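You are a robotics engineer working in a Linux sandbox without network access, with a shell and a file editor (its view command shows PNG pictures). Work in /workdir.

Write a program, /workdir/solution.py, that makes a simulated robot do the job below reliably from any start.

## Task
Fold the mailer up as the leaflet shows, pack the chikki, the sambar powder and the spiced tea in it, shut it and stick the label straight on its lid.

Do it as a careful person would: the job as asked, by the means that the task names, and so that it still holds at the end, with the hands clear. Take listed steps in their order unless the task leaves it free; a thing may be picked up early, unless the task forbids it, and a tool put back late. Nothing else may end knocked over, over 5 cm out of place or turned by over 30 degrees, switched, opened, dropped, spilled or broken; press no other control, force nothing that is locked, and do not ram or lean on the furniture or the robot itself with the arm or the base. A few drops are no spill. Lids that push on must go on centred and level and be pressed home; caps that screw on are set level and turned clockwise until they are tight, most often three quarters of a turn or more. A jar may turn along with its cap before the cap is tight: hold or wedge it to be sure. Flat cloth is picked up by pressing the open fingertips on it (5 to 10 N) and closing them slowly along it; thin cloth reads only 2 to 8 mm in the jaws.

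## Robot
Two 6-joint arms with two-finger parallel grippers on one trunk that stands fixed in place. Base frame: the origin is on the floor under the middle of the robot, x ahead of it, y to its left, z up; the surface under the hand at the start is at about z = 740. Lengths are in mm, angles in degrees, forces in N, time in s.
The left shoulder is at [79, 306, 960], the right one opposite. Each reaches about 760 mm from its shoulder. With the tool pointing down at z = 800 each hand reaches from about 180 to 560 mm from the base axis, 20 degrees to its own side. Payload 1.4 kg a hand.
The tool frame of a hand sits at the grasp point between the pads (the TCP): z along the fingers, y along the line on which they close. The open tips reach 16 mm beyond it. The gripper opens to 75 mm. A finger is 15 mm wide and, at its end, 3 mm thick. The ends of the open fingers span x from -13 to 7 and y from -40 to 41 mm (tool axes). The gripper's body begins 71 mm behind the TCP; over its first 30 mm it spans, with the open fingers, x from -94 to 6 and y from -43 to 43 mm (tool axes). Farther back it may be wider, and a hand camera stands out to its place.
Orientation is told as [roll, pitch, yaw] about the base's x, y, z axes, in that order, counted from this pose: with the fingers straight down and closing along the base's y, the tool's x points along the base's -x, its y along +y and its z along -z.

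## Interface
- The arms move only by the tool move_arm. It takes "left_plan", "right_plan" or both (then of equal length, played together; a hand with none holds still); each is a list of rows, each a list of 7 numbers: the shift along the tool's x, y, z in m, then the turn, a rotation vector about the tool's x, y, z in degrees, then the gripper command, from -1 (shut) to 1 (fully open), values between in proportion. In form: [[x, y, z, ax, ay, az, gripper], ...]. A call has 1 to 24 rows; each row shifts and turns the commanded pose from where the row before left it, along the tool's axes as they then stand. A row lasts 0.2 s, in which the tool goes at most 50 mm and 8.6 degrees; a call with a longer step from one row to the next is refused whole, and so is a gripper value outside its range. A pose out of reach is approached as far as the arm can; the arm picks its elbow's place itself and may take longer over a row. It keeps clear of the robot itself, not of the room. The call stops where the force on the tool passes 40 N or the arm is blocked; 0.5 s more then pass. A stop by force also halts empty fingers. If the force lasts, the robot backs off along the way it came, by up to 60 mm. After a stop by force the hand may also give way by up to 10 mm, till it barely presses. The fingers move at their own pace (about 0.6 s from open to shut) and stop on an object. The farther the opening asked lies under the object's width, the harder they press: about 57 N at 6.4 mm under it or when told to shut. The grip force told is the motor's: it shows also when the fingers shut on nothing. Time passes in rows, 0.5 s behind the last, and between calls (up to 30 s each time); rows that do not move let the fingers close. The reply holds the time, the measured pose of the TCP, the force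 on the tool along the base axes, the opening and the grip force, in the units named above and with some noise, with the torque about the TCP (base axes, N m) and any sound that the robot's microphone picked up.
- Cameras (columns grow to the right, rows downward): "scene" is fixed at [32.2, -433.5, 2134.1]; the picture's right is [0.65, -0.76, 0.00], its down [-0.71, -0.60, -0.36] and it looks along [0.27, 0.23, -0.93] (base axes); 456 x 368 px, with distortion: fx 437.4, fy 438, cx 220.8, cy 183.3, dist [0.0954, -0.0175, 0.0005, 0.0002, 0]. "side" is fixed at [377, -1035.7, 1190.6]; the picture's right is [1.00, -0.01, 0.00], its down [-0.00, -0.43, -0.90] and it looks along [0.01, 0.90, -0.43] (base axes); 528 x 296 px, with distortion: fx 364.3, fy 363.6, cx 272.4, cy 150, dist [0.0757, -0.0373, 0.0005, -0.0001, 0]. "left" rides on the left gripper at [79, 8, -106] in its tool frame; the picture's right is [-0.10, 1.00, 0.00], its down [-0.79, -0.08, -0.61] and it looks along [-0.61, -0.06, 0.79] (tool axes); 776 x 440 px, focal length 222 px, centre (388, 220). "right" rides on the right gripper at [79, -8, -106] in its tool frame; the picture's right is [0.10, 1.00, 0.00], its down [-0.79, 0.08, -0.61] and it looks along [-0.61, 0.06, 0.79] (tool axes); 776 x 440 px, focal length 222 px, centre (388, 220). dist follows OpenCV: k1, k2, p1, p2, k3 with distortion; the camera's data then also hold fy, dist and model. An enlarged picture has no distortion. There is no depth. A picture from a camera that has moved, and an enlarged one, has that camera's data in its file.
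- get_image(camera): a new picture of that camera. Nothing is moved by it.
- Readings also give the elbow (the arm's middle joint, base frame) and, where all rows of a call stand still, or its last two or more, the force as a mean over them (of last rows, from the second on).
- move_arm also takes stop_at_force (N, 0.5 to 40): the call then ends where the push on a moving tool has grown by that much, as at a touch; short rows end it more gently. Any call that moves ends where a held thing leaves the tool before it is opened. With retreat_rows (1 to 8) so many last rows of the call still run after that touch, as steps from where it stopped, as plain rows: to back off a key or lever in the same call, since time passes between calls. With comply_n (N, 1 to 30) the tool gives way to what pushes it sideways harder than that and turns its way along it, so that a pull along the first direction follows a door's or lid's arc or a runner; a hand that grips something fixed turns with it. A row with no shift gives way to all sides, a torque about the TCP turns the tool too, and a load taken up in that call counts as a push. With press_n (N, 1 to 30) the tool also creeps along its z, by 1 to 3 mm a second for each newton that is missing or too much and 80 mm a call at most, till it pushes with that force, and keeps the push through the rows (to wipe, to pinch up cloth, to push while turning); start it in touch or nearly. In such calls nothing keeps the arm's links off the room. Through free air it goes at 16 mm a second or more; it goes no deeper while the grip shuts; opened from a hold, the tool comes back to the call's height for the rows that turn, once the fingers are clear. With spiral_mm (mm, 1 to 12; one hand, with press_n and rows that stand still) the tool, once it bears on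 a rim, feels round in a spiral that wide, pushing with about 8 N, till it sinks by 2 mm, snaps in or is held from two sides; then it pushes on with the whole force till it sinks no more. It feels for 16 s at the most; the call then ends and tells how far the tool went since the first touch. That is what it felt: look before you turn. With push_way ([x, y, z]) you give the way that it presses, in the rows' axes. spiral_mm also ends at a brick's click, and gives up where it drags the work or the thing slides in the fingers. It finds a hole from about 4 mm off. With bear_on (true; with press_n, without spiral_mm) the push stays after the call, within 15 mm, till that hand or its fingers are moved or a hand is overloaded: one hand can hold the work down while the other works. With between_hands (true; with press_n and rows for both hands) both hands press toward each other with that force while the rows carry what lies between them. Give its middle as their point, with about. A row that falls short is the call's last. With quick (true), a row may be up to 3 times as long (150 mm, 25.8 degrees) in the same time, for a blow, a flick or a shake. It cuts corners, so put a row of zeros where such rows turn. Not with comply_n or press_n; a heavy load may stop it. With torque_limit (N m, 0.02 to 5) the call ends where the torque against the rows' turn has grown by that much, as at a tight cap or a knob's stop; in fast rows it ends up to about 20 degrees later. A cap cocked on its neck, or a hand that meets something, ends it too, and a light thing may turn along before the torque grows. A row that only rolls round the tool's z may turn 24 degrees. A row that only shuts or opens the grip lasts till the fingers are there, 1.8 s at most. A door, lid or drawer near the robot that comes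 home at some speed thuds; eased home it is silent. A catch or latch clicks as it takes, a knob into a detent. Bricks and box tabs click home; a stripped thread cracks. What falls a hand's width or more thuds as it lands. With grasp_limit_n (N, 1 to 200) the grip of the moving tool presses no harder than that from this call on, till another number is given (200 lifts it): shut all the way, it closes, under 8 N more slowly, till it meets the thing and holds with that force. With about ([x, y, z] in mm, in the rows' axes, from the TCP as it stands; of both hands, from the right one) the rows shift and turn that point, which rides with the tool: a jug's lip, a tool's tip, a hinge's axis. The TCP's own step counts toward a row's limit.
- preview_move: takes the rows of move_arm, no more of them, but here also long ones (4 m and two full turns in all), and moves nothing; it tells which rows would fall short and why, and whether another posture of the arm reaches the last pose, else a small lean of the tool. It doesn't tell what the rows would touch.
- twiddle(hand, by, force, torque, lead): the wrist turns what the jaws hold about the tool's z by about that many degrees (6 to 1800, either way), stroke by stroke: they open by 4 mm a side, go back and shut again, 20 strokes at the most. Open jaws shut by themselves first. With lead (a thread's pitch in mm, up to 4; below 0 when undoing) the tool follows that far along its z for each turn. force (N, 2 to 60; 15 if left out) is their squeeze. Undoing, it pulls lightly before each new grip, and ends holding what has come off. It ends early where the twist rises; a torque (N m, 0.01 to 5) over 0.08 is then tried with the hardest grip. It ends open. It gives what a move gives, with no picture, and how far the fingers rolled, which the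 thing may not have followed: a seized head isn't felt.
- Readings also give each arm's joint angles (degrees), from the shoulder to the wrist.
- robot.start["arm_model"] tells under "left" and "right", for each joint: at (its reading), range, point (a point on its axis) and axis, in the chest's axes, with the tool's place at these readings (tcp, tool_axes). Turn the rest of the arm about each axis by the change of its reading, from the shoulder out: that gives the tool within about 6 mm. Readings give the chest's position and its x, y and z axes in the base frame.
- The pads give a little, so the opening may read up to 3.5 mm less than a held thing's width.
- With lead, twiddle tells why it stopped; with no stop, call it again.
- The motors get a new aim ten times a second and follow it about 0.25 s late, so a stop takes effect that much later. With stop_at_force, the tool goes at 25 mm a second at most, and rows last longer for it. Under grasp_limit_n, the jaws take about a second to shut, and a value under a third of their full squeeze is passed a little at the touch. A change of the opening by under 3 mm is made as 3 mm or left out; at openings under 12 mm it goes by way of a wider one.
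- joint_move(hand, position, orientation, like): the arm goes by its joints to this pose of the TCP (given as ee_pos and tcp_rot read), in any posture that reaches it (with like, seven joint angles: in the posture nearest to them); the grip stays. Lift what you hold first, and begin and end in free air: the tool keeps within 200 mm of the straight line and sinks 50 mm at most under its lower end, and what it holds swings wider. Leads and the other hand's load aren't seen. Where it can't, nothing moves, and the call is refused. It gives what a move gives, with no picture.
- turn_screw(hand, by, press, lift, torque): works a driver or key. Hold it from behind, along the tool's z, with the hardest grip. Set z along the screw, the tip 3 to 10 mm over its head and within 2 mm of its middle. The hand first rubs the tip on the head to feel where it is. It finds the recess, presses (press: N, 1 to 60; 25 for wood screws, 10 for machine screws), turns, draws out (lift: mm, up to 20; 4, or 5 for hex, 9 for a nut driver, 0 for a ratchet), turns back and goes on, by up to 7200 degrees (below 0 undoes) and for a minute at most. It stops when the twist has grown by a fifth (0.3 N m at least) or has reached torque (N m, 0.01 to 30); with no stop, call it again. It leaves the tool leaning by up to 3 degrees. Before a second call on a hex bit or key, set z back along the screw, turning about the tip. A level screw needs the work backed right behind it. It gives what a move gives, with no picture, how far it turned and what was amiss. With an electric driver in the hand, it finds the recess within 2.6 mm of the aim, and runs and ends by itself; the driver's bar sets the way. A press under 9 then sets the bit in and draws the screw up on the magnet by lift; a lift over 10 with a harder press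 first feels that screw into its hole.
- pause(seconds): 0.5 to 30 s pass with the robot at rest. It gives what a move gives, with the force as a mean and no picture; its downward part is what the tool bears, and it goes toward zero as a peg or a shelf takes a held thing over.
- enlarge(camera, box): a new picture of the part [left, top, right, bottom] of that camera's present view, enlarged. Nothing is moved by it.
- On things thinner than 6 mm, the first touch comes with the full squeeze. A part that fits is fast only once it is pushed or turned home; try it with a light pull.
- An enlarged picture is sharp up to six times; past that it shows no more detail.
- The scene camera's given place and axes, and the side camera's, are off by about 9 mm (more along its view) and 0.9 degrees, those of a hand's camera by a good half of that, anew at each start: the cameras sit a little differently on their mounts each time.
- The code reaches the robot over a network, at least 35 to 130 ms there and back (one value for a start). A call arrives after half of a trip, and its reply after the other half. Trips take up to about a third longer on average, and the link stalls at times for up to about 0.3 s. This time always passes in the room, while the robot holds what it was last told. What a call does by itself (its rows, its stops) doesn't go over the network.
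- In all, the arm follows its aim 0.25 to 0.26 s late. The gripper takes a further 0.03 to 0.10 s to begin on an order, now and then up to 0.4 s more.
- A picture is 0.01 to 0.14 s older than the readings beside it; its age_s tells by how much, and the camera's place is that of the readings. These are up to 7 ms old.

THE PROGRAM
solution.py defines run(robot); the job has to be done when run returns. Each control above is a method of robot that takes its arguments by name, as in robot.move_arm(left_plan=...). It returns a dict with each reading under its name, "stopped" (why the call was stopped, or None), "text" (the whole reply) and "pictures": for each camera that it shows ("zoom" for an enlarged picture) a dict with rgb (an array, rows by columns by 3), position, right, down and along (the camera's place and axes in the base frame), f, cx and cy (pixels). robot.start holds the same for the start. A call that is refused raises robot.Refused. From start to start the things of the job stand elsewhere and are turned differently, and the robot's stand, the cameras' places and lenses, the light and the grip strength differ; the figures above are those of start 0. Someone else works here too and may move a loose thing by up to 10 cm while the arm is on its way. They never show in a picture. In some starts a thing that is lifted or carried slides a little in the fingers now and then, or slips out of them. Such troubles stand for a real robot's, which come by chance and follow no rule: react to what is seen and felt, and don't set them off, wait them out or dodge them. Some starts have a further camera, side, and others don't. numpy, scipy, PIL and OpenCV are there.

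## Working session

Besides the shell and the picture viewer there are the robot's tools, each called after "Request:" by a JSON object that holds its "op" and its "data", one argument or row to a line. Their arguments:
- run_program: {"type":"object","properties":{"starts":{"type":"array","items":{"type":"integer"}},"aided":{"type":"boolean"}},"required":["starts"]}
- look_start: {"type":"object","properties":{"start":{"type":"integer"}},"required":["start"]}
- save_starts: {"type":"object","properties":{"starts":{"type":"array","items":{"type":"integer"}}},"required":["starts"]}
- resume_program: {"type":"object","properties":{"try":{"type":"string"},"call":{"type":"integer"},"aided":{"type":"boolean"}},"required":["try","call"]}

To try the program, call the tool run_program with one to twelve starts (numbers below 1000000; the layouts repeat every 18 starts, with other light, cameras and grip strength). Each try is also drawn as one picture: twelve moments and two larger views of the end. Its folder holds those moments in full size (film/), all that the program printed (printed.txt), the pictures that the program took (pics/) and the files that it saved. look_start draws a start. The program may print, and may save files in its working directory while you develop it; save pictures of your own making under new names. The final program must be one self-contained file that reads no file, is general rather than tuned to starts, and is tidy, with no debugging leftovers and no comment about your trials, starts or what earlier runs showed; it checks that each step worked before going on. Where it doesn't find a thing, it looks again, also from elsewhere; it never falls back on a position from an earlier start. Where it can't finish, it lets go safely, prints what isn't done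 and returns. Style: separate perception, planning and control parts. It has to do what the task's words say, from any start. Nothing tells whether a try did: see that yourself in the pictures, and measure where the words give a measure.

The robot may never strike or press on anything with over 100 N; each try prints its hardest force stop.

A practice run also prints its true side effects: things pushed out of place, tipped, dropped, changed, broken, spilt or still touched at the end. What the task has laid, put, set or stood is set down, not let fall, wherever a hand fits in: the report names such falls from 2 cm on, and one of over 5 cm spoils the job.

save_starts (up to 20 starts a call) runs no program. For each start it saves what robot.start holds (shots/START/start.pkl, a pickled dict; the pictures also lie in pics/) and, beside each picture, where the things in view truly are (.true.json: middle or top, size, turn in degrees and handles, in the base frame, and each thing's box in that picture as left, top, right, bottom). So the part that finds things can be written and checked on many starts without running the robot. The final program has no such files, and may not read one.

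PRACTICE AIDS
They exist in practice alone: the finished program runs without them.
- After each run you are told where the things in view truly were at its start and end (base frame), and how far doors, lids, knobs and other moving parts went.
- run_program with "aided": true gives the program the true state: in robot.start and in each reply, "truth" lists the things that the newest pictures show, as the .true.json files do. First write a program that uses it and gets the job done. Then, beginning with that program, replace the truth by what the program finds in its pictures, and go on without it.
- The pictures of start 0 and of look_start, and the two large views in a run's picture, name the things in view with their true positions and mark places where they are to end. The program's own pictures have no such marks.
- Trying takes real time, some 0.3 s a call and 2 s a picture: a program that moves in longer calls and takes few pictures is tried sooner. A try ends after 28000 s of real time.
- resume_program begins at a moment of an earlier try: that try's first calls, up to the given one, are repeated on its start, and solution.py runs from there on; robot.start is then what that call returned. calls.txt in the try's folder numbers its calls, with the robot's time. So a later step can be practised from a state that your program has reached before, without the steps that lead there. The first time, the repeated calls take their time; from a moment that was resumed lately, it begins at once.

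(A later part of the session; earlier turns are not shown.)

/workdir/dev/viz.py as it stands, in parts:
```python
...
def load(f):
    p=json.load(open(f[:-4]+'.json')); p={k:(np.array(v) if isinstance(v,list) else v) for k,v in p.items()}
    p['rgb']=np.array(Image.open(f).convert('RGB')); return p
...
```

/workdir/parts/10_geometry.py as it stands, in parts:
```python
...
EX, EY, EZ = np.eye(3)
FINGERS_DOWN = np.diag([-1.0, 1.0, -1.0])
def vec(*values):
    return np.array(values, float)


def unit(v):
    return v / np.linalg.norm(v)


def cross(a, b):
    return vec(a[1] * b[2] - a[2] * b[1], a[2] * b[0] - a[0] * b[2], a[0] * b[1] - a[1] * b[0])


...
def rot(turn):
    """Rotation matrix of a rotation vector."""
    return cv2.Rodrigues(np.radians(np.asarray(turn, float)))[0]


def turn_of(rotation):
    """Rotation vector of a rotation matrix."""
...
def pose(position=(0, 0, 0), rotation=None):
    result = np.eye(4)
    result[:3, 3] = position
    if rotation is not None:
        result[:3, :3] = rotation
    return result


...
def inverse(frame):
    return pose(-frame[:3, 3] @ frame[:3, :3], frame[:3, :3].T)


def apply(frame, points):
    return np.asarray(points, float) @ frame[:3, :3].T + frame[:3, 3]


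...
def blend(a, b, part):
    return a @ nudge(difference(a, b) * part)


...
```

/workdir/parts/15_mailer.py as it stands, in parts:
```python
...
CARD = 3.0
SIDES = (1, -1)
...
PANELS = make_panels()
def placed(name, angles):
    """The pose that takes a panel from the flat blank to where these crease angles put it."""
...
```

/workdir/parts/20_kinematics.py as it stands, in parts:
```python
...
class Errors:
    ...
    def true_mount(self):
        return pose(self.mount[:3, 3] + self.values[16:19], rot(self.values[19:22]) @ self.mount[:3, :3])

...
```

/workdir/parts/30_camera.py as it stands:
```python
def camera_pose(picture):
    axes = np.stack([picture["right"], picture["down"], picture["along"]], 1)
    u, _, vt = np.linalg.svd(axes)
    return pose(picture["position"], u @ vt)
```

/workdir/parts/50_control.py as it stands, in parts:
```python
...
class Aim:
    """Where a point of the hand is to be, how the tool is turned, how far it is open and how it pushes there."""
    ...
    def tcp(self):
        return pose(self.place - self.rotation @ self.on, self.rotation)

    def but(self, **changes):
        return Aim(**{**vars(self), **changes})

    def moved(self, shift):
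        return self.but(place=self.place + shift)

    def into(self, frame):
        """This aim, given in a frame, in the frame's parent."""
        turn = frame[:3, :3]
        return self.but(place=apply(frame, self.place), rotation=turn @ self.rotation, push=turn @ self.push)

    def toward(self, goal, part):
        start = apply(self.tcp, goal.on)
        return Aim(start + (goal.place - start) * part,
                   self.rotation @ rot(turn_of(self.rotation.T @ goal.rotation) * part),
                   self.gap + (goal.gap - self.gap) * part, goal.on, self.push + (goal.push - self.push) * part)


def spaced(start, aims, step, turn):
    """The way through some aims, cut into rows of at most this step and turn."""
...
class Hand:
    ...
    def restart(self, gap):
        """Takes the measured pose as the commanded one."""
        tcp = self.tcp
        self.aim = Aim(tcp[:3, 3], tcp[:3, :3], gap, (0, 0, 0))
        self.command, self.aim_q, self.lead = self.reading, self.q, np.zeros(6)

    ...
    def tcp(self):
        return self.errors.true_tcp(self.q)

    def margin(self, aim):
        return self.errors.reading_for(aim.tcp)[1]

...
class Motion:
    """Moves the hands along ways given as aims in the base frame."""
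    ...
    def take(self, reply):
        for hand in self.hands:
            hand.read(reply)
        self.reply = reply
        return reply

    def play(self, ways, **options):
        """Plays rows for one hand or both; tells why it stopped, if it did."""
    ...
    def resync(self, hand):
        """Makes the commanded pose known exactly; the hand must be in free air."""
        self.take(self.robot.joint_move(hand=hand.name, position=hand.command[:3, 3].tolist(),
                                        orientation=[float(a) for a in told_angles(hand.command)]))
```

View /workdir/viz/leaf.png

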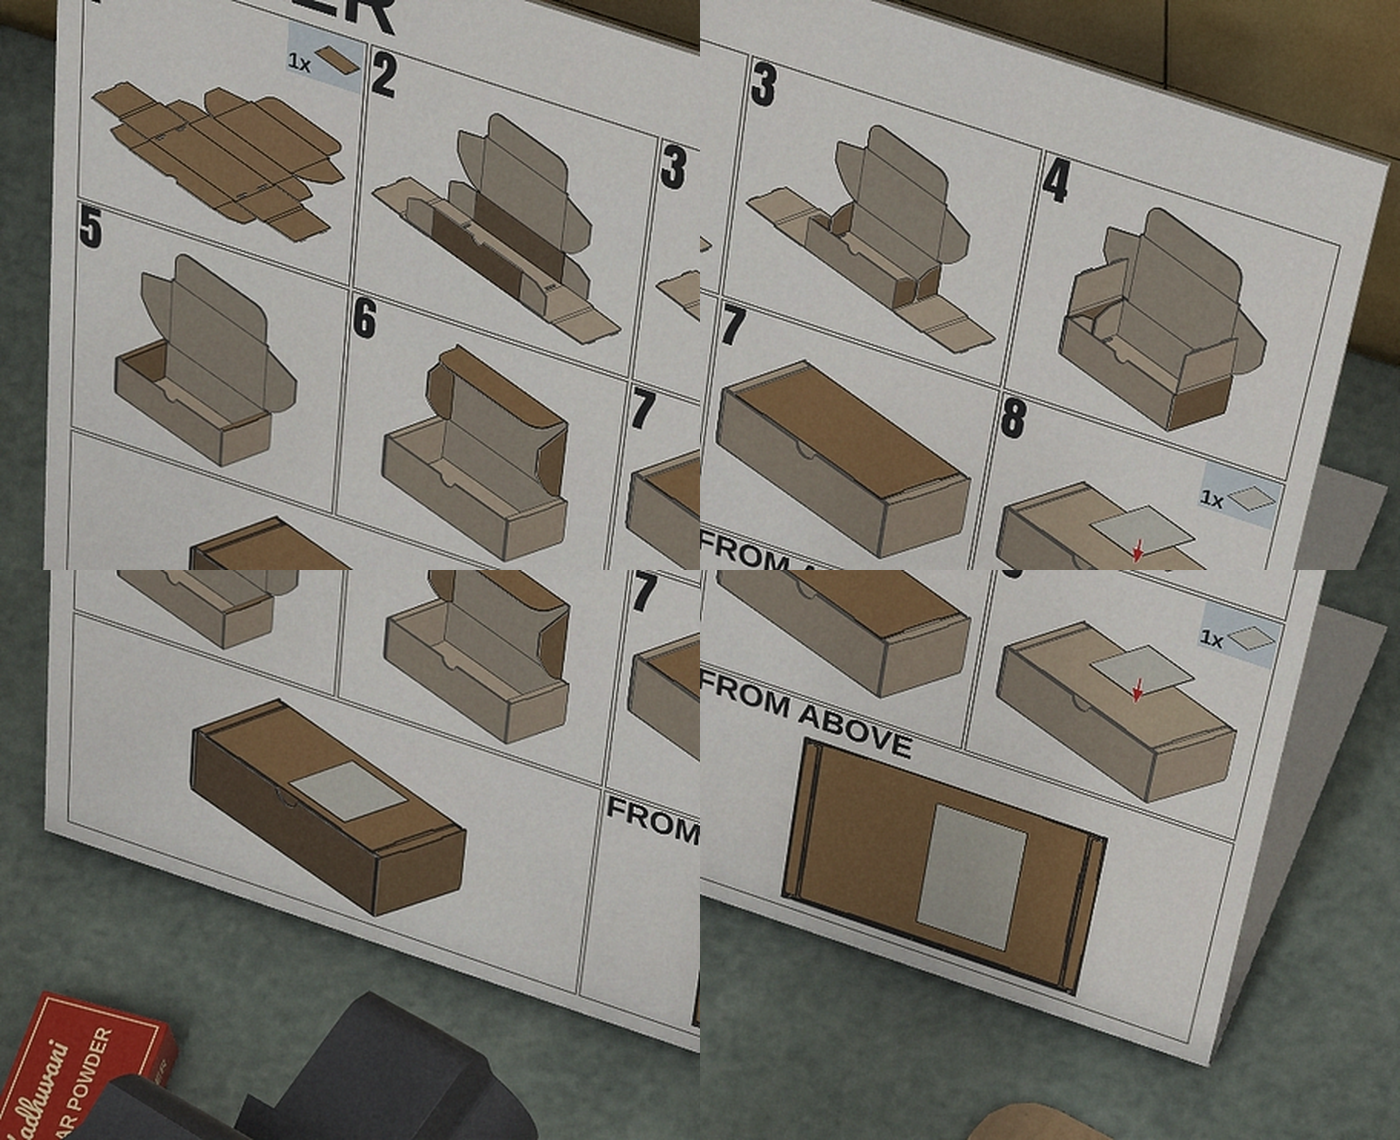

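View /workdir/viz/maps.png

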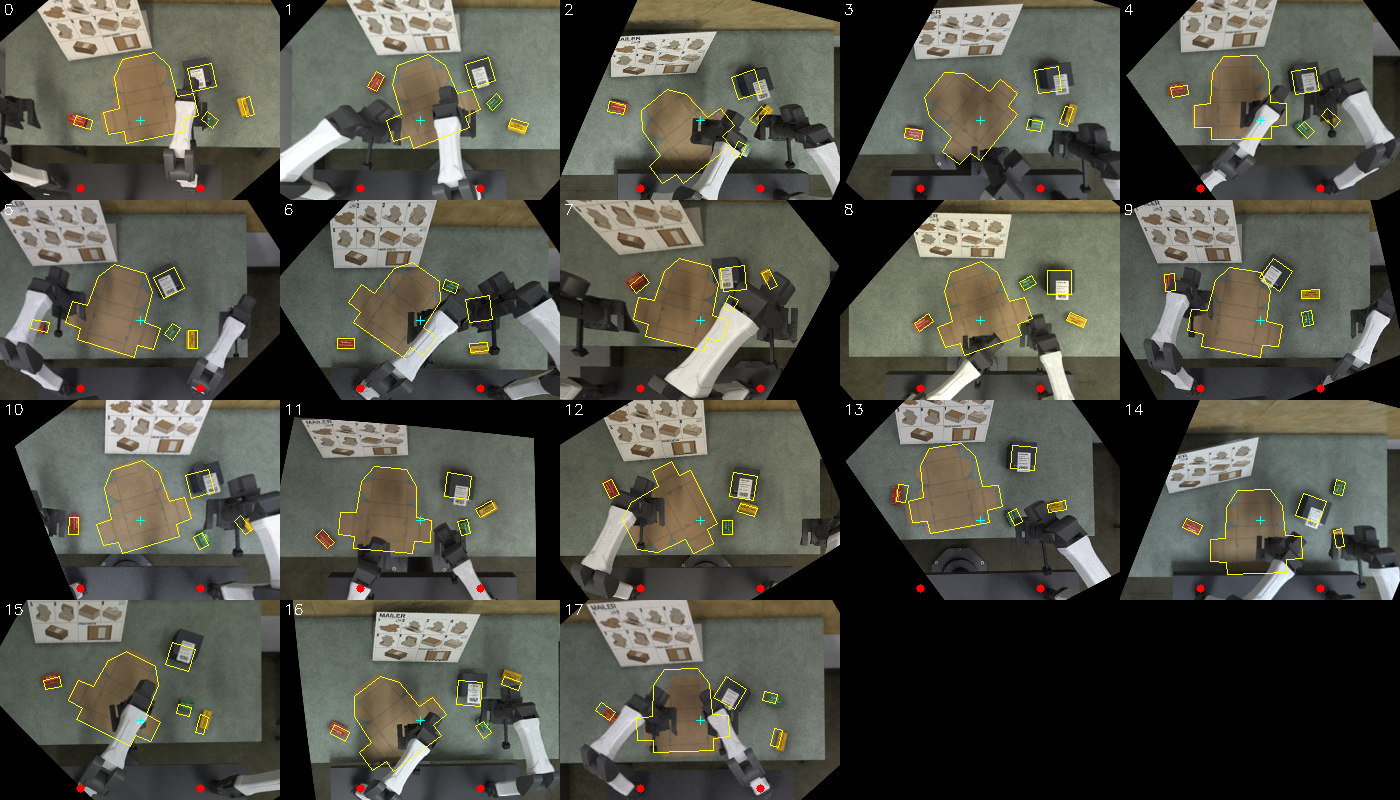

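```bash
cd /workdir && cat dev/last.sh build.sh; ls runs; ls runs/021_start10 runs/021_start10/film; cat runs/021_start10/log.txt | cut -c1-220; cat dev/cal1.py dev/t1.py
```

```text
#!/bin/bash
# show log and montage of the last run: last.sh [cols] [width] [skip]
cd /workdir; d=$(ls -d runs/* | tail -1); date +%T; cut -c1-420 $d/log.txt; tail -3 $d/printed.txt | cut -c1-300
n=$(ls $d/pics/*.png | grep -v /000_ | wc -l); [ $n -gt 0 ] && python3 dev/viz.py viz/m.png ${1:-3} ${2:-480} $(ls $d/pics/*.png | grep -v /000_ | tail -n +$((${3:-0}+1))); true
#!/bin/bash
# usage: build.sh [extra files appended]
cd /workdir; cat parts/*.py "$@" > solution.py; python3 -c "import ast;ast.parse(open('solution.py').read())"
002_start9
003_start13
004_start4
005_start10
006_start10
007_start10
008_start10
009_start10
010_start10
011_start10
012_start10
013_start10
014_start10
015_start10
016_start10
017_start10
018_start10
019_start10
020_start10
021_start10
runs/021_start10:
calls.txt
film
film.png
log.txt
pics
printed.txt
solution.py

runs/021_start10/film:
00_0s.png
01_5s.png
02_11s.png
03_18s.png
04_24s.png
05_30s.png
06_35s.png
07_45s.png
08_52s.png
09_61s.png
10_70s.png
11_72s.png
margins [14, 17, 9]
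press r aim [ 50.  -76.8   2.3] is [ 50.8 -80.5   2.7] F [ 0.5  1.6 12.8] gap 64.0   M[391.0, -20.0, 741.0] yaw-73.0 tilt0
shut r aim [ 50.  -72.6   2.6] is [ 51.1 -76.7   2.8] F [ 1.3 -1.5 14.9] gap 54.2   M[390.0, -20.0, 742.0] yaw-73.0 tilt0
12.5
rock r aim [ 49.5 -91.1  29.3] is [ 49.5 -91.1  29.3] F [ 0.   0.1 -0.1] gap 52.1 stopped in row 8 (right hand): the force on the tool passed its limit at 40 N (the readings are from after the stop); the commanded pose i
0.0
off r aim [ 50.  -63.4  64.3] is [ 52.2 -61.6  61.8] F [-0.2  3.8 -0.2] gap 72.8   M[390.0, -20.0, 742.0] yaw-73.0 tilt0
margins [30, 62, 32]
press l aim [-118.    78.6    2.4] is [-116.9   77.7    2.2] F [-2.2 -3.2 13.1] gap 58.4   M[390.0, -20.0, 741.0] yaw-73.0 tilt0
shut l aim [-118.    74.7    2.6] is [-115.7   75.3    2.5] F [ 0.4  1.1 11.2] gap 51.1   M[391.0, -20.0, 742.0] yaw-73.0 tilt0
9.2
rock l aim [-118.    61.2    9.3] is [-120.7   49.9  -16.3] F [0.7 2.1 4.2] gap 0.0   M[391.0, -19.0, 742.0] yaw-74.0 tilt0
0.0
off l aim [-118.    63.7   68.1] is [-117.8   63.2   67.9] F [ 3.3  0.2 -2.3] gap 66.8   M[390.0, -19.0, 742.0] yaw-74.0 tilt0
M[390.0, -19.0, 742.0] yaw-74.0 tilt0
M[390.0, -19.0, 742.0] yaw-74.0 tilt0
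 l aim [-125.    0.   13.] is [-124.7    0.8   11. ] F [-1.8 -1.6  1.6] gap 74.5   M[390.0, -19.0, 742.0] yaw-74.0 tilt0
 l aim [-125.    0.    3.] is [-127.5   -0.3    2.9] F [ 1.2  1.1 11.6] gap 74.5   M[390.0, -19.0, 741.0] yaw-74.0 tilt0
(130, 5) r aim [ 35.  -17.7  53.1] is [37.9 -1.1 52.3] F [ 0.3 -1.9 -0.1] gap 0.0   M[390.0, -19.0, 741.0] yaw-74.0 tilt0
M[390.0, -19.0, 741.0] yaw-74.0 tilt0
   rest 0.2 M[390.0, -19.0, 741.0] yaw-74.0 tilt0
-67.3428470263332 [[ 0.9  0.  -0.4]
 [ 0.4 -0.   0.9]
 [-0.  -1.  -0. ]]
import sys,pickle,glob; sys.path.insert(0,'/workdir/dev')
from kin import *; from base0 import *
from PIL import Image
half=[(0,293.8),(60,293.8),(68.5,292.2),(75.8,287.4),(80.6,280.2),(82.3,271.8),(82.3,236.6),(87.5,236.6),(87.5,230.6),(140.8,211.5),(140.8,173.5),(135,163),(125,149.5),(114,137),(103.5,129.7),(88,124),None,(96,120),(125,117.7),(150,103.5),(150,66),None,(148,60.3),(161.5,60.3),None,(163,56.4),(229.5,52.5),(229.5,44),None,(229.5,18),(229.5,-18),None,(229.5,-44),(229.5,-52.5),(163,-56.4),None,(161.5,-60.3),(148,-60.3),None,(150,-66),(150,-103.5),(125,-117.7),(96,-120),None,(95,-121.3),(11,-121.3),(9.5,-115.8),(5.5,-111.8),(0,-110.3)]
pts=[];tan=[];nrm=[]
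for a,b in zip(half,half[1:]):
    if a is None or b is None: continue
    a=np.array(a,float);b=np.array(b,float);L=np.linalg.norm(b-a);n=max(1,int(L/4));t=(b-a)/L
    for i in range(n):
        p=a+(b-a)*(i+.5)/n; o=np.array([-t[1],t[0]])
        for s in (1,-1): pts.append([s*p[0],p[1],3]); tan.append([s*t[0],t[1],0]); nrm.append([s*o[0],o[1],0])
pts,tan,nrm=map(np.array,(pts,tan,nrm))
def feat(rgb):
    f=cv2.GaussianBlur(rgb.astype(np.float32),(0,0),0.7); s=f.sum(-1)+12
    return (f[...,0]-0.5*f[...,1]-0.5*f[...,2])/s,s
def prj(pic,c,R,P):
    d=(P-c)@R; return d[:,:2]/np.maximum(d[:,2:],1)*pic['f']+[pic['cx'],pic['cy']],d[:,2]
def samp(im,u): return cv2.remap(im,u[...,0].astype(np.float32),u[...,1].astype(np.float32),cv2.INTER_LINEAR,borderMode=cv2.BORDER_REPLICATE)
def fit(pic,c,R,off=0.0):
    ch,lum=feat(pic['rgb']); H,W=ch.shape
    for rng in (30,24,16,10,6,4,3,3):
        P=pts.copy(); P[:,2]=np.where(((c-P)*nrm).sum(1)>0,0,3)
        u,z=prj(pic,c,R,P); t=prj(pic,c,R,P+tan*.1)[0]-u; n=np.c_[-t[:,1],t[:,0]]; n/=np.linalg.norm(n,axis=1)[:,None]+1e-9
        n*=np.sign(((prj(pic,c,R,P+nrm*.1)[0]-u)*n).sum(1))[:,None]
        ok=(z>20)&(u[:,0]>4)&(u[:,1]>4)&(u[:,0]<W-5)&(u[:,1]<H-5)
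        s=np.arange(-rng-3,rng+3.1,0.5); U=u[:,None]+n[:,None]*s[None,:,None]-off
        C=samp(ch,U); Lm=samp(lum,U); g=C[:,:-6]-C[:,6:]; g[(Lm[:,6:]<150)|(Lm[:,:-6]<100)|(C[:,:-6]<0.07)|(C[:,6:]>0.06)]=0
        i=np.clip((g*(1-0.3*np.abs(s[3:-3])/rng)).argmax(1),3,g.shape[1]-4); k=np.arange(len(i)); ok&=g[k,i]>0.05
        gg=np.maximum(C[:,:-1]-C[:,1:],0); idx=i[:,None]+np.arange(0,6); w=gg[k[:,None],idx]**2+1e-9; d=(w*(s[idx]+.25)).sum(1)/w.sum(1)
        tgt=(u*n).sum(1)+d
        for it in range(4):
            def res(x): return (prj(pic,c+x[:3],rodr(x[3:]/200)@R,P[ok])[0]*n[ok]).sum(1)-tgt[ok]
            r=res(np.zeros(6)); J=np.stack([(res(np.eye(6)[j]*.05)-r)/.05 for j in range(6)],1)
            w=1/(1+(r/max(rng/5,.5))**2); Hs=J.T@(J*w[:,None]); x=-np.linalg.solve(Hs+np.eye(6)*0.002*rng**2,J.T@(w*r)); c=c+x[:3];R=rodr(x[3:]/200)@R
    return c,R,r,u[ok],Hs
if __name__=='__main__':
    log,st=pickle.load(open(glob.glob('runs/%s*/log.pkl'%sys.argv[1])[0],'rb'))
    T={t['name']:t for t in st['truth']}; M=ex([0,0,T['mailer']['yaw']]); m=np.array([*T['mailer']['centre'][:2],740.])
    out=[];ims=[]
    for side,p,Rc,r,pic in log:
        c0=(pic['position']-m)@M; R0=M.T@Rot.from_matrix(np.c_[pic['right'],pic['down'],pic['along']]).as_matrix()
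        c,R,res,u,Hs=fit(pic,c0,R0,0.5)
        Rt=rpy2R(r[side+'_tcp_rot']); pt=np.array(r[side+'_ee_pos'])
        dR=M@R@R0.T@M.T; tip=M@c+m+dR@(pt-pic['position'])-pt
        print(side[0],len(u),'%.2f'%np.median(np.abs(res)),(np.abs(res)<1).mean().round(2),'cam',M@(c-c0),'rot',rv(dR),'tcp',tip,np.array(r[side+'_joint angles']))
        out.append((side,r,pic['position'],M@R0,M@c+m,M@R,len(u),(np.abs(res)<1).mean(),p,Rc))
        im=pic['rgb'].copy()
        for q in u: cv2.circle(im,(int(q[0]),int(q[1])),1,(255,0,0),-1)
        ims.append(cv2.resize(im,None,fx=.5,fy=.5,interpolation=cv2.INTER_AREA))
    pickle.dump((out,st),open('viz/cal_%s.pkl'%sys.argv[1],'wb'))
    Image.fromarray(np.vstack([np.hstack(ims[i:i+4]) for i in range(0,16,4)])).save('viz/m.png')
import pickle,glob
for f in ['10_geometry','20_kinematics']: exec(open('/workdir/parts/%s.py'%f).read())
np.set_printoptions(precision=2,suppress=True,linewidth=170)
out,st=pickle.load(open('viz/cal_006.pkl','rb'))
E={};D=[]
for s in ('left','right'):
    L=Linkage(st['arm_model'][s],np.array(st['chest position'])); print(vars(L))
    ms=[]
    for side,r,c0,R0,c,R,n,ok,pc,Rc in out:
        if side!=s: continue
        T=read_pose(r[s+'_ee_pos'],r[s+'_tcp_rot']); q,m=L.solve(T); ms.append(inverse(T)@pose(c0,R0)); D.append((s,q,pose(c,R)))
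    print(q,r[s+'_joint angles'],difference(T,L.forward(q)),told_angles(T),r[s+'_tcp_rot']); print(np.array([difference(pose(ms[0][:3,3]),m) for m in ms]).std(0), np.array([difference(np.eye(4),m) for m in ms]).mean(0))
    E[s]=Errors(L,nudge(np.array([difference(np.eye(4),m) for m in ms]).mean(0)))
def res(x,raw=False):
    E['left'].values=x[3:25];E['right'].values=x[25:47]; B=pose([x[0],x[1],0])@turned(vec(391,-20,0),EZ*x[2])
    o=np.array([difference(B@T,E[s].true_tcp(q)@E[s].true_mount())*[1,1,1,2.6,2.6,2.6] for s,q,T in D])
    if raw: return o
    tips=[]
    for s,us in (('left',[(-37.5-.8,(982-750)/2.5,117/2.5),(37.5+.8,(1270-750)/2.5,90/2.5),(0,374/2.5,102/2.5)]),('right',[(-38.3,(955-750)/2.5,(581-450)/2.5),(38.3,(1243-750)/2.5,(601-450)/2.5),(0,351/2.5,(591-450)/2.5)])):
        for y,u,v in us:
            d=apply(inverse(E[s].true_mount()),(7,y,16)); tips+=list((d[:2]/d[2]*221.6+[388,220]-[u+240,v+150])/.5)
    return np.r_[o.ravel()/.5,tips,x/np.r_[.3,.3,.3,Errors.SPREAD,Errors.SPREAD]]
x=np.zeros(47)
for it in range(3):
    r=res(x); J=np.stack([(res(x+np.eye(47)[j]*.01)-r)/.01 for j in range(47)],1); x-=np.linalg.lstsq(J,r,rcond=None)[0]
print(res(x,True).std(0),res(x)[192:204]/2); print(x[:3]);print(x[3:25]);print(x[25:])
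print('CAL=',{'left':x[3:25].round(2).tolist(),'right':x[25:].round(2).tolist()})
```

```bash
cd /workdir && for r in 008 009 010 011 012 013; do echo "=== $r"; d=$(ls -d runs/${r}*); sed -n '/^def run/,$p' $d/solution.py | cut -c1-200 | head -24; (cat $d/log.txt 2>/dev/null || cat $d/printed.txt) | cut -c1-150 | head -12; done
```

```text
=== 008
def run(robot):
    m=Motion(robot); L,R=m.hands
    for h in m.hands: h.errors.values=np.array(CAL[h.name]); h.aim=h.tcp
    M=pose((391,-20,740),rot(EZ*-73.14))
    for h in m.hands: m.resync(h)
    RR=tool((0,0.35,-1),(0,1,0)); on=(0,-37.5,16)
    m.go(R,[M@at((40,-140,120),RR,on),M@at((40,-140,15),RR,on)],gap=75); show(m,R,M,'',on)
    for p in ((40,-140,2),(40,-140,-5),(40,-140,-15),(55,-140,-15),(25,-140,-15),(40,-125,-15),(40,-155,-15),(40,-140,-25),(60,-120,-25),(20,-160,-25),(40,-140,-5),(40,-140,20)):
        m.go(R,[M@at(p,RR,on)],step=10); show(m,R,M,'',on)
 r aim [  40. -140.   15.] is [  40.4 -142.1   16.4] F [0.7 0.5 1.6] gap 74.9   
 r aim [  40. -140.    2.] is [  40.9 -142.9    2.5] F [ 1.7 -3.6  7.4] gap 74.9   
 r aim [  40. -140.   -5.] is [  40.  -143.3    2. ] F [ 4.  -3.1 15.9] gap 74.9   
 r aim [  40. -140.  -15.] is [  40.4 -144.1    0.2] F [ 7.5 -8.3 31.7] gap 74.9   
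 r aim [  55. -140.  -15.] is [  42.3 -142.6    1.9] F [ 3.3 -7.2 25.6] gap 74.9   
 r aim [  40.5 -144.5    2.5] is [  40.5 -144.5    2.5] F [-0.1  0.4  0.8] gap 74.9 stopped in row 3 (right hand): the force on the tool passed its li
 r aim [  41.3 -147.5    2.5] is [  41.3 -147.5    2.5] F [ 0.5 -1.1  1.7] gap 74.9 stopped in row 3 (right hand): the force on the tool passed its li
 r aim [  41.9 -151.2    2.5] is [  41.9 -151.2    2.5] F [ 0.3 -0.7  1.8] gap 74.9 stopped in row 2 (right hand): the force on the tool passed its li
 r aim [  43.1 -155.5    2.4] is [  43.1 -155.5    2.4] F [ 1.4 -3.4  4.1] gap 74.9 stopped in row 3 (right hand): the force on the tool passed its li
 r aim [  42.7 -162.9    2.5] is [  42.7 -162.9    2.5] F [-0.4  0.4  2.6] gap 74.9 stopped in row 5 (right hand): the force on the tool passed its li
 r aim [  44.4 -170.3    2.4] is [  44.4 -170.3    2.4] F [ 1.  -1.1  6. ] gap 74.9 stopped in row 4 (right hand): the force on the tool passed its li
 r aim [  40. -140.   -5.] is [  44.3 -169.     1.6] F [ 7.  -9.4 30.2] gap 74.9   
=== 009
def run(robot):
    m,L,R,M,go=setup(robot)
    for h in m.hands: m.resync(h)
    a=Aim((-70,35,120),tool((0.6,0.2,-1),(-1,1,0)))
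    go(L,a,a.but(place=(-70,35,20)),a.but(place=(-70,35,8)),a.but(place=(-70,35,6),push=(0,0,-10)))
    b=Aim((40,-130,100),tool((0,0.3,-1),(0,1,0)),75,(0,-37.5,16))
    go(R,b,b.but(place=(40,-130,12)))
    go(R,b.but(place=(40,-127,3)),step=5)
    go(R,b.but(place=(40,-127,2),push=(0,0,-1)),step=5)
    go(R,b.but(place=(40,-122,2),push=(0,1,-1)),step=2)
    go(R,b.but(place=(40,-121,2),push=(0,3,-1)),step=2)
    go(R,b.but(place=(40,-121,2),push=(0,5,-1)),step=2)
    robot.get_image(camera='right')
    for t in (5,10,20,30,45,60):
        f=5 if t<25 else 3
        go(R,b.but(place=(40,-59-62*cosd(t),2+62*sind(t)),push=(0,f*cosd(t),-f*sind(t)+1)),step=4,tag=t)
        if t in (10,30,60): P(tr(robot.get_image(camera='right')))
 l aim [-70.  35.   6.] is [-72.9  32.3   6.4] F [-2.5  0.6 13.1] gap 0.0   M[391.0, -20.0, 741.0] yaw-73.0 tilt0
 r aim [  40. -130.   12.] is [  40.  -130.9   12.2] F [-0.  -1.1  1.4] gap 74.9   M[391.0, -20.0, 741.0] yaw-73.0 tilt0
 r aim [  40. -127.    3.] is [  39.8 -126.4    4.2] F [ 0.4 -1.3  0.3] gap 74.9   M[391.0, -20.0, 741.0] yaw-73.0 tilt0
 r aim [  40. -127.    2.] is [  40.6 -127.     2.4] F [ 0.6 -1.4  2. ] gap 74.9   M[391.0, -20.0, 741.0] yaw-73.0 tilt0
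 r aim [  40. -122.    2.] is [  40.8 -126.     2.1] F [ 0.9 -7.   7.2] gap 74.9   M[391.0, -20.0, 741.0] yaw-73.0 tilt0
 r aim [  40. -121.    2.] is [  41.7 -117.6    2.6] F [ 0.4 -3.1  1.1] gap 74.9   M[393.0, -20.0, 741.0] yaw-72.0 tilt0
 r aim [  40. -121.    2.] is [  43.6 -115.     3.1] F [ 1.3 -6.5  1.7] gap 74.9   M[395.0, -20.0, 741.0] yaw-71.0 tilt0
5 r aim [  40.  -120.8    7.4] is [ 34.7 -79.   27. ] F [-0.5 -0.4 -2.5] gap 74.9   M[399.0, -21.0, 741.0] yaw-69.0 tilt0
10 r aim [  40.  -120.1   12.8] is [ 33.5 -74.3  32.2] F [ 0.1  2.  -1.1] gap 74.9   M[399.0, -21.0, 741.0] yaw-69.0 tilt0
M[399.0, -21.0, 741.0] yaw-69.0 tilt0
20 r aim [  40.  -117.3   23.2] is [ 35.5 -77.4  38.7] F [ 0.2  0.4 -1.7] gap 74.9   M[399.0, -21.0, 741.0] yaw-69.0 tilt0
30 r aim [  40.  -112.7   33. ] is [ 38.8 -91.2  40.8] F [ 0.3 -0.6 -1.1] gap 74.9   M[399.0, -21.0, 741.0] yaw-69.0 tilt0
=== 010
def run(robot):
    m,L,R,M,go=setup(robot)
    m.resync(R)
    def R_(t): return tool((0,-sind(t),-cosd(t)),(0,1,0))
    A=lambda gap:(0,gap/2,16)
    b=Aim((40,-50,100),R_(-3),75,A(75))
    go(R,b,b.but(place=(40,-50,14)))
    go(R,b.but(place=(40,-50,5)),step=5)
    go(R,b.but(place=(40,-50,4),push=(0,0,-8)),step=5)
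    robot.get_image(camera='right')
    c=b.but(place=(40,-50,4),push=(0,0,-8),on=A(71),gap=0)
    m.play({R:[c.into(M)]*8},grasp_limit_n=4); show(m,R,M); P(m.reply['right_grip_force'])
    m.play({R:[c.into(M)]*5}); show(m,R,M); P(m.reply['right_grip_force'])
    robot.get_image(camera='right')
    for t in (3,10,20,30):
        go(R,c.but(rotation=R_(t),on=A(R.gap)),turn=3,tag=t); P(m.reply['right_grip_force'],apply(inverse(M)@R.tcp,(0,-R.gap/2,16)))
        P(tr(robot.get_image(camera='right')))
    m.play({R:[R.aim.but(gap=75)]*4},grasp_limit_n=200); show(m,R,M)
    go(R,Aim((40,-90,100),R_(0),75))
    P(tr(robot.get_image(camera='right')))
    P(tr(robot.pause(seconds=3)))
 r aim [ 40. -50.  14.] is [ 39.6 -52.1  12. ] F [-0.1  0.6  1.8] gap 74.9   M[391.0, -20.0, 741.0] yaw-73.0 tilt0
 r aim [ 40. -50.   5.] is [ 39.9 -53.2   5. ] F [ 0.9 -0.8  5.2] gap 74.9   M[391.0, -20.0, 741.0] yaw-73.0 tilt0
 r aim [ 40. -50.   4.] is [ 41.1 -54.4   3.6] F [ 0.9  3.6 11.3] gap 74.9   M[391.0, -20.0, 741.0] yaw-73.0 tilt0
 r aim [ 40. -50.   4.] is [ 42.6 -54.6   3.5] F [ 0.5 -2.5 10.1] gap 66.8   M[390.0, -20.0, 742.0] yaw-73.0 tilt0
6.5
 r aim [ 40. -50.   4.] is [ 42.6 -54.6   3.5] F [ 1.3 -2.6 10.9] gap 66.8   M[390.0, -20.0, 742.0] yaw-73.0 tilt0
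7.0
3 r aim [ 40. -50.   4.] is [ 42.9 -56.3   3.9] F [ 0.8 -3.6  8.5] gap 66.8   M[390.0, -20.0, 741.0] yaw-73.0 tilt0 f=6
5.2 [  42.8 -122.9    8.6]
M[390.0, -20.0, 741.0] yaw-73.0 tilt0 f=6
10 r aim [ 40. -50.   4.] is [ 42.6 -56.    4.1] F [ 0.9 -2.9  8.4] gap 66.5   M[390.0, -20.0, 741.0] yaw-73.0 tilt0 f=13
4.1 [  42.5 -121.4   17. ]
=== 011
def run(robot):
    m,L,R,M,go=setup(robot)
    m.resync(R)
    def R_(t): return tool((0,-sind(t),-cosd(t)),(0,1,0))
    A=lambda gap:(0,gap/2,16)
    for lim,press,turn,top in ((8,14,6,24),(12,18,3,36)):
        b=Aim((40,-48,60),R_(-4),75,A(75))
        go(R,b,b.but(place=(40,-48,14)))
        go(R,b.but(place=(40,-48,5)),b.but(place=(40,-48,4),push=(0,0,-press)),step=5)
        c=b.but(place=(40,-48,4),push=(0,0,-press),on=A(71),gap=0)
        m.play({R:[c.into(M)]*8},grasp_limit_n=lim); show(m,R,M); P(m.reply['right_grip_force'])
        robot.enlarge(camera='right',box=[290,160,480,268])
        for t in (12,top):
            go(R,c.but(rotation=R_(t),on=A(R.gap)),turn=turn,tag=t); P(m.reply['right_grip_force'],apply(inverse(M)@R.tcp,(0,-R.gap/2,16)))
            robot.enlarge(camera='right',box=[290,160,480,268])
        m.play({R:[R.aim.but(gap=75,on=A(75),push=(0,0,-3))]*4},grasp_limit_n=200); show(m,R,M)
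        go(R,R.aim.but(push=(0,0,0)).moved((0,0,30)).into(inverse(M)),Aim((40,-90,80),R_(0),75))
        r=robot.get_image(camera='right'); P(tr(r)); M[:]=mailer_of(r)
 r aim [ 40. -48.  14.] is [ 40.4 -50.8  13.5] F [-0.1  0.   0.7] gap 74.9   M[391.0, -20.0, 741.0] yaw-73.0 tilt0
 r aim [ 40. -48.   4.] is [ 42.3 -54.4   3.4] F [ 0.7  3.  15.9] gap 74.5   M[391.0, -20.0, 741.0] yaw-73.0 tilt0
 r aim [ 40. -48.   4.] is [ 43.  -56.1   2.7] F [ 0.1 -1.3 15.6] gap 66.8   M[390.0, -20.0, 742.0] yaw-73.0 tilt0
10.0
12 r aim [ 40. -48.   4.] is [ 44.  -55.9   3.7] F [ 0.5 -3.3 12.4] gap 66.1   M[390.0, -20.0, 741.0] yaw-73.0 tilt0 f=17
5.7 [  43.3 -120.5   19.3]
24 r aim [ 40. -48.   4.] is [ 43.9 -50.1   0.5] F [ 0.5 -3.  13.6] gap 48.6   M[390.0, -20.0, 742.0] yaw-73.0 tilt0 f=7
0.0 [  43.3 -102.2   24.4]
 r aim [ 40. -48.   4.] is [ 41.7 -59.6   5.8] F [1.  1.6 3.8] gap 74.9   M[390.0, -20.0, 742.0] yaw-73.0 tilt0 f=7
 r aim [ 40. -90.  80.] is [ 39.3 -89.6  77.4] F [-0.9  2.3  0.6] gap 74.9   M[390.0, -20.0, 742.0] yaw-73.0 tilt0 f=7
M[390.0, -20.0, 742.0] yaw-73.0 tilt0 f=7
 r aim [ 40. -48.  14.] is [ 39.5 -51.1  12.3] F [ 1.4 -1.6  0.9] gap 74.9   M[390.0, -20.0, 742.0] yaw-73.0 tilt0 f=7
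=== 012
def run(robot):
    m,L,R,M,go=setup(robot)
    m.resync(R)
    def R_(t): return tool((0,-sind(t),-cosd(t)),(0,1,0))
    A=lambda gap:(0,gap/2,16)
    lim,press=10,13
    b=Aim((40,-48,60),R_(-4),75,A(75))
    go(R,b,b.but(place=(40,-48,14)))
    go(R,b.but(place=(40,-48,5)),b.but(place=(40,-48,4),push=(0,0,-press)),step=5)
    c=b.but(place=(40,-48,4),push=(0,0,-press),on=A(71),gap=0)
    m.play({R:[c.into(M)]*8},grasp_limit_n=lim); show(m,R,M); P(m.reply['right_grip_force'])
    for t in (4,10,10,16,22,28,34,40):
        go(R,c.but(rotation=R_(t),on=A(R.gap)),turn=3,tag=t,grasp_limit_n=lim); P(m.reply['right_grip_force'],apply(inverse(M)@R.tcp,(0,-R.gap/2,16)))
        if m.reply['stopped'] or R.gap<55: break
    m.play({R:[R.aim.but(gap=75,on=A(75),push=(0,0,-3))]*4},grasp_limit_n=200); show(m,R,M)
    go(R,R.aim.but(push=(0,0,0)).moved((0,0,30)).into(inverse(M)),Aim((40,-90,90),R_(0),75))
    r=robot.get_image(camera='right'); P(tr(r)); upd(r,M)
    th=ANG['front']
    if th<18: return
    g=Aim((40,-59-40,1.5),tool((0,1,0),(0,0,1)),26)
    def G(th,**k):
        a=g.but(**k).into(placed('front',{'front':th}))
        if th<45: a=a.but(rotation=g.into(placed('front',{'front':45})).rotation)
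        return a
 r aim [ 40. -48.  14.] is [ 40.4 -50.8  13.5] F [-0.1  0.   0.7] gap 74.9   M[391.0, -20.0, 741.0] yaw-73.0 tilt0
 r aim [ 40. -48.   4.] is [ 42.4 -54.1   3.9] F [ 2.4  0.4 16.3] gap 74.5   M[391.0, -20.0, 741.0] yaw-73.0 tilt0
 r aim [ 40. -48.   4.] is [ 43.1 -56.    2.8] F [ 0.6 -1.  15.5] gap 66.5   M[390.0, -20.0, 742.0] yaw-73.0 tilt0
8.0
4 r aim [ 40. -48.   4.] is [ 44.3 -57.2   3.3] F [ 1.5 -5.8 16.6] gap 66.1   M[390.0, -20.0, 741.0] yaw-73.0 tilt0 f=8
6.5 [  43.5 -123.1    9.9]
10 r aim [ 40. -48.   4.] is [ 42.6 -51.4   2. ] F [ 1.9 -0.9 13.2] gap 46.9   M[390.0, -20.0, 742.0] yaw-73.0 tilt0
0.0 [  42.2 -106.9   12.5]
 r aim [ 40. -48.   4.] is [ 41.4 -59.2   4.8] F [ 2.5 -1.   5.9] gap 74.5   M[390.0, -20.0, 742.0] yaw-73.0 tilt0
 r aim [ 40. -90.  90.] is [ 38.7 -89.6  87.9] F [-0.3  2.2 -0.8] gap 74.9   M[390.0, -20.0, 742.0] yaw-73.0 tilt0
M[390.0, -20.0, 742.0] yaw-73.0 tilt0
=== 013
def run(robot):
    m,L,R,M,go=setup(robot)
    m.resync(R); m.resync(L)
    def R_(t): return tool((0,-sind(t),-cosd(t)),(0,1,0))
    A=lambda gap:(0,gap/2,16)
    # observer
    ob=Aim((-15,-135,12),tool((0.45,0,-1),(0,-1,0)),75)
    P(L.margin(ob.into(M)))
    go(L,ob.moved((-60,0,100)),ob.moved((-60,0,0)))
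    def zoom(p):
        C=L.tcp@L.errors.true_mount(); c=apply(inverse(C)@M,p); u,v=388+222*c[0]/c[2],220+222*c[1]/c[2]
        robot.enlarge(camera='left',box=[int(u-32),int(v-18),int(u+32),int(v+18)])
    def quiet(h,*aims,**k): m.go(h,[a.into(M) for a in aims],**k)
    for i,(lim,press,t0) in enumerate(((10,13,-4),(10,13,-2),(10,13,-7),(16,16,-4),(6,13,-4),(16,10,-4))):
        b=Aim((50,-48,40),R_(t0),75,A(75))
        quiet(R,b,b.but(place=(50,-48,14)))
        quiet(R,b.but(place=(50,-48,5)),b.but(place=(50,-48,4),push=(0,0,-press)),step=5)
        c=b.but(place=(50,-48,4),push=(0,0,-press),on=A(71),gap=0)
        m.play({R:[c.into(M)]*8},grasp_limit_n=lim); P('--',lim,press,t0,'gap',R.gap,m.reply['right_grip_force'],apply(inverse(M)@R.tcp,A(R.gap)),apply(inverse(M)@R.tcp,(0,-R.gap/2,16)))
        if i in(0,1,2): zoom((50,-121,5))
        quiet(R,c.but(rotation=R_(6),on=A(R.gap)),turn=6)
        for k in range(6):
            upd(m.reply); P(k,ANG['front'],R.gap,m.reply['right_grip_force'],apply(inverse(M)@R.tcp,(0,-R.gap/2,16)))
            if k==0 and i in(0,1,2): zoom((50,-121,10))
-49.566040094285114
 l aim [ -75. -135.   12.] is [ -88.9 -166.6  101.7] F [-4.   1.   0.2] gap 74.9   M[391.0, -20.0, 741.0] yaw-73.0 tilt0
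-- 10 13 -4 gap 64.8 9.3 [ 51.1 -59.9   2.8] [  50.9 -124.7    0.6]
0 10.7 64.8 7.2 [  51.1 -122.4   12.2]
1 10.7 64.4 6.3 [  50.9 -122.1   12.2]
2 10.7 64.4 6.8 [  50.9 -122.1   12.2]
3 10.7 64.4 7.4 [  50.9 -122.1   12.2]
4 10.7 64.4 6.7 [  50.8 -122.    12.2]
5 10.7 64.4 6.5 [  50.8 -122.    12.2]
M[390.0, -20.0, 742.0] yaw-73.0 tilt0
-- 10 13 -2 gap 71.0 9.9 [ 52.4 -52.9   2.6] [  52.1 -123.9    1.7]
0 9.9 70.7 8.3 [  51.8 -122.5   11.9]
```

```bash
cd /workdir && cat > parts/25_shapes.py <<'EOF'
# ============================================================================
# The room that a hand takes up, as balls in its tool frame
# ============================================================================

def make_hand_balls():
    """Rows of x, y, z, radius and the side (0 for the body) that a ball moves to as the jaws open."""
    balls = []
    for back in (2, 6, 11, 17, 24, 32, 41, 51, 62):
        radius = np.interp(back, (0, 20, 40, 55, 68), (3, 9, 15, 20, 25)) / 2
        heel = np.interp(back, (0, 20, 40, 55, 68), (-8, -23, -45, -68, -95))
        for x in np.linspace(7 - radius, heel + radius, 2 + int((7 - heel) / (2.2 * radius + 3))):
            balls += [(x, s * radius, 16 - back, radius, s) for s in SIDES]
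    balls += [(x, y, -73, 13, 0) for x in (-7, -32, -57, -82) for y in (-37, -12, 12, 37)]
    balls += [(-44, 0, z, 33, 0) for z in (-105, -135, -165, -195)]
    balls += [(x, 0, z, 11, 0) for x, z in ((0, -125), (20, -128), (40, -131), (62, -131))]
    return np.array(balls + [(88, 0, -118, 22, 0)], float)


HAND_BALLS = make_hand_balls()
FINGERTIPS = HAND_BALLS[:, 2] > -4


def hand_balls(tcp, gap):
    return apply(tcp, HAND_BALLS[:, :3] + np.outer(HAND_BALLS[:, 4], EY) * gap / 2), HAND_BALLS[:, 3]


def outline_distance(outline, points):
    """How far points lie outside an outline in its plane; below 0 inside."""
    edges = np.roll(outline, -1, 0) - outline
    offsets = points[:, None, :2] - outline
    along = np.clip((offsets * edges).sum(2) / ((edges ** 2).sum(1) + 1e-9), 0, 1)
    distance = np.sqrt(((offsets - along[..., None] * edges) ** 2).sum(2).min(1))
    passes = (offsets[..., 1] > 0) != (offsets[..., 1] > edges[:, 1])
    beside = (offsets[..., 0] * edges[:, 1] - offsets[..., 1] * edges[:, 0]) * edges[:, 1] < 0
    return np.where((passes & beside).sum(1) % 2 == 1, -distance, distance)


def panel_distance(name, angles, points):
    flat = apply(inverse(placed(name, angles)), points)
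    return np.hypot(np.maximum(outline_distance(PANELS[name].outline, flat), 0), flat[:, 2] - CARD / 2) - CARD / 2


EOF
cat > dev/h.py <<'EOF'
np.set_printoptions(precision=1,suppress=True,linewidth=200)
CAL= {'left': [0.51, 0.72, -0.3, -2.32, -3.45, 4.43, -8.36, 3.98, 3.54, 0.36, -0.9, 0.25, 0.5, 1.64, 2.31, 1.49, 3.57, -3.14, -6.59, -0.68, -0.44, 0.12], 'right': [0.24, 0.01, -0.23, -0.56, -1.32, 1.16, -2.23, -0.15, 1.7, -0.17, -0.32, 0.12, 0.24, 1.57, 2.58, 0.43, 11.13, 4.84, -1.42, -0.14, -0.04, 0.51]}
LOGF=open('log.txt','w')
def P(*a): print(*a,file=LOGF,flush=True)
def tool(z,y):
    z=unit(np.array(z,float)); y=np.array(y,float); y=unit(y-z*(y@z)); return np.stack([cross(y,z),y,z],1)
def stance(cam,lean=0,pitch=0):
    '''cam: heading (deg, mailer frame) the camera stands toward; lean: hand body toward +X; pitch: fingers point toward +Y'''
    return rot(EX*pitch)@rot(EY*lean)@rot(EZ*(cam-180))@FINGERS_DOWN
NAMES={'mailer front wall':'front','mailer back wall':'back','mailer lid':'lid','mailer tuck flap':'flap'}
for s_,w_ in ((1,'right'),(-1,'left')):
    NAMES.update({f'mailer {w_} front ear':('front ear',s_),f'mailer {w_} back ear':('back ear',s_),f'mailer {w_} outer wall':('outer',s_),f'mailer {w_} wall top':('top',s_),f'mailer {w_} inner wall':('inner',s_),f'mailer {w_} lid wing':('wing',s_),f'mailer {w_} wing':('wing',s_)})
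def short(k): return k if isinstance(k,str) else ''.join(w[0] for w in k[0].split())+'+-'[k[1]<0]
class Count:
    def __init__(s,robot,n): s.r,s.n,s.start,s.Refused=robot,n,robot.start,robot.Refused
    def __getattr__(s,k):
        def f(**a):
            s.n+=1; r=getattr(s.r,k)(**a); s.last=r; upd(r); return r
        return f
ANG={}; M=np.eye(4); TRUE={}
def upd(r):
    for t in r.get('truth',[]):
        TRUE[t['name']]=t
        if t['name'] in NAMES and 'now' in t: ANG[NAMES[t['name']]]=t['now']
def fix():
    t=TRUE['mailer']; M[:]=pose((*t['centre'][:2],740),rot(EZ*t['yaw']))
def tr():
    t=TRUE.get('mailer'); seen=[NAMES.get(x['name']) for x in RB.last.get('truth',[])]
    return ('M%s y%s t%s '%([int(c) for c in t['centre']],t['yaw'],t['tilt']) if t else '')+' '.join('%s=%d%s'%(short(k),v,'' if k in seen else '?') for k,v in ANG.items() if abs(v)>1.5)
def show(h,tag=''):
    Mi=inverse(M); a=h.aim; P('#%d'%RB.n,tag,h.name[0],'aim',apply(Mi,a.place),'is',apply(Mi@h.tcp,a.on),'F',h.force@M[:3,:3],'g%.1f/%.0f'%(h.gap,m.reply[h.name+'_grip_force']),(m.reply['stopped'] or '')[:90],*[l[:200] for l in m.reply['text'].split('\n') if any(w in l for w in ('sound','hear','short','clear','reach'))],tr())
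def go(h,*aims,tag=None,**k):
    lo=min(h.margin(a.into(M)) for a in aims)
    why=m.go(h,[a.into(M) for a in aims],**k)
    if tag is not None or why or lo<4: show(h,str(tag)+('' if lo>4 else ' MARGIN %d'%lo))
    return why
def both(la,ra,step=20,turn=5,tag=None,**k):
    lw,rw=[],[]; l0,r0=L.aim,R.aim
    for a,b in zip(la,ra):
        a,b=a.into(M),b.into(M); n=max(len(spaced(l0,[a],step,turn)),len(spaced(r0,[b],step,turn)))
        lw+=[l0.toward(a,(i+1)/n) for i in range(n)]; rw+=[r0.toward(b,(i+1)/n) for i in range(n)]; l0,r0=a,b
    why=m.play({L:lw,R:rw},**k)
    if tag is not None or why: show(L,tag); show(R,tag)
def swing(h,a): 
    if h.margin(a.into(M))<3: P('swing margin',h.name,h.margin(a.into(M)))
    return m.swing(h,a.into(M))
def here(h): return h.aim.into(inverse(M))
def wait(s,tag=None):
    m.take(RB.pause(seconds=s))
    if tag is not None: P('#%d'%RB.n,tag,tr())
def pic(c): RB.get_image(camera=c); P('#%d'%RB.n,'pic',c,tr())
def zoom(c,p,half=60):
    if c in('left','right'):
        h=L if c=='left' else R; C=h.tcp@h.errors.true_mount(); f,cx,cy=222,388,220
    else: p0=START['pictures'][c]; C=camera_pose(p0); f,cx,cy=p0['f'],p0['cx'],p0['cy']
    d=apply(inverse(C)@M,p); u,v=cx+f*d[0]/d[2],cy+f*d[1]/d[2]
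    RB.enlarge(camera=c,box=[int(u-half),int(v-half*.6),int(u+half),int(v+half*.6)])
def begin(robot,n=0,ang={},free=True):
    global m,L,R,RB
    RB=Count(robot,n); RB.start={**START,**robot.start,'pictures':START['pictures']}; RB.last=robot.start
    m=Motion(type('S',(),{'start':START})); m.robot=RB; L,R=m.hands; ANG.update(ang)
    if 'left_ee_pos' in robot.start: m.take(robot.start)
    else: m.take(RB.pause(seconds=0.5))
    for h in m.hands: h.errors.values=np.array(CAL[h.name]); h.restart(h.gap if h.gap>1 else 0)
    upd(robot.start)
    if 'mailer' not in TRUE: pic('scene')
    fix()
    if free:
        for h in m.hands: m.resync(h)
def done(tag=''): P('== #%d %s'%(RB.n,tag),{k:round(v) for k,v in ANG.items() if abs(v)>1.5})
def clear(a,ang,skip=()):
    c,r=hand_balls(a.tcp,a.gap); k=~FINGERTIPS
    d={short(n):(panel_distance(n,ang,c[k])-r[k]).min() for n in PANELS if n not in skip}; d['table']=(c[k,2]-r[k]).min()
    n=min(d,key=d.get); return '%s:%d'%(n,d[n])
EOF
cat > dev/mkstart.py <<'EOF'
import pickle,sys,numpy as np
st=pickle.load(open('/workdir/shots/%s/start.pkl'%sys.argv[1],'rb'))
def cl(o):
    if isinstance(o,dict): return {k:cl(v) for k,v in o.items() if k not in('rgb','text','truth')}
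    if isinstance(o,(list,tuple)): return [cl(v) for v in o]
    if isinstance(o,(np.ndarray,np.generic)): return o.tolist()
    return o
print('START=',cl(st))
EOF
python3 dev/mkstart.py 10 > dev/s10.py; wc dev/s10.py; cat runs/021_start10/calls.txt | head -5 | cut -c1-200
cat > dev/e2.py <<'EOF'
def drag(goal,N,mu):
    pts={L:(-125,10,3),R:(125,10,3)}
    A={h:Aim(pts[h],stance(90+90*h.sign,-20*h.sign),40,(7,0,16)) for h in m.hands}
    for h in m.hands: swing(h,A[h].moved((0,0,60)))
    both(*[[A[h].moved((0,0,8)),A[h].moved((0,0,1)),A[h].but(push=(0,0,-N))] for h in m.hands],step=10,tag='press')
    G=inverse(M)@goal; n=int(np.linalg.norm(G[:3,3])/10+abs(turn_of(G[:3,:3])[2])/4)+1
    ways=[]
    for h in m.hands:
        w=[A[h].into(blend(np.eye(4),G,i/n)) for i in range(n+1)]
        d=[unit(b.place-a.place) for a,b in zip(w,w[1:])]; d.append(d[-1])
        ways.append([a.but(push=vec(0,0,-N)+mu*N*e) for a,e in zip(w,d)]+[w[-1].but(push=(0,0,-N))])
    both(*ways,tag='drag')
    both(*[[w[-1].but(push=(0,0,0)),w[-1].but(push=(0,0,0)).moved((0,0,30))] for w in ways],tag='up'); fix()
def run(robot):
    begin(robot); pic('scene')
    drag(pose((370,0,740),rot(EZ*-82)),3,0.3)
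    drag(pose((350,0,740),rot(EZ*-90)),6,0.5)
    drag(pose((350,0,740),rot(EZ*-90)),4,0.5)
    pic('scene'); done()
EOF
./build.sh dev/s10.py dev/h.py dev/e2.py
```

```text
   1  389 3170 dev/s10.py
1 0.8 s joint_move
2 1.6 s joint_move
3 4.2 s move_arm
4 5.1 s move_arm
5 7.3 s move_arm
```

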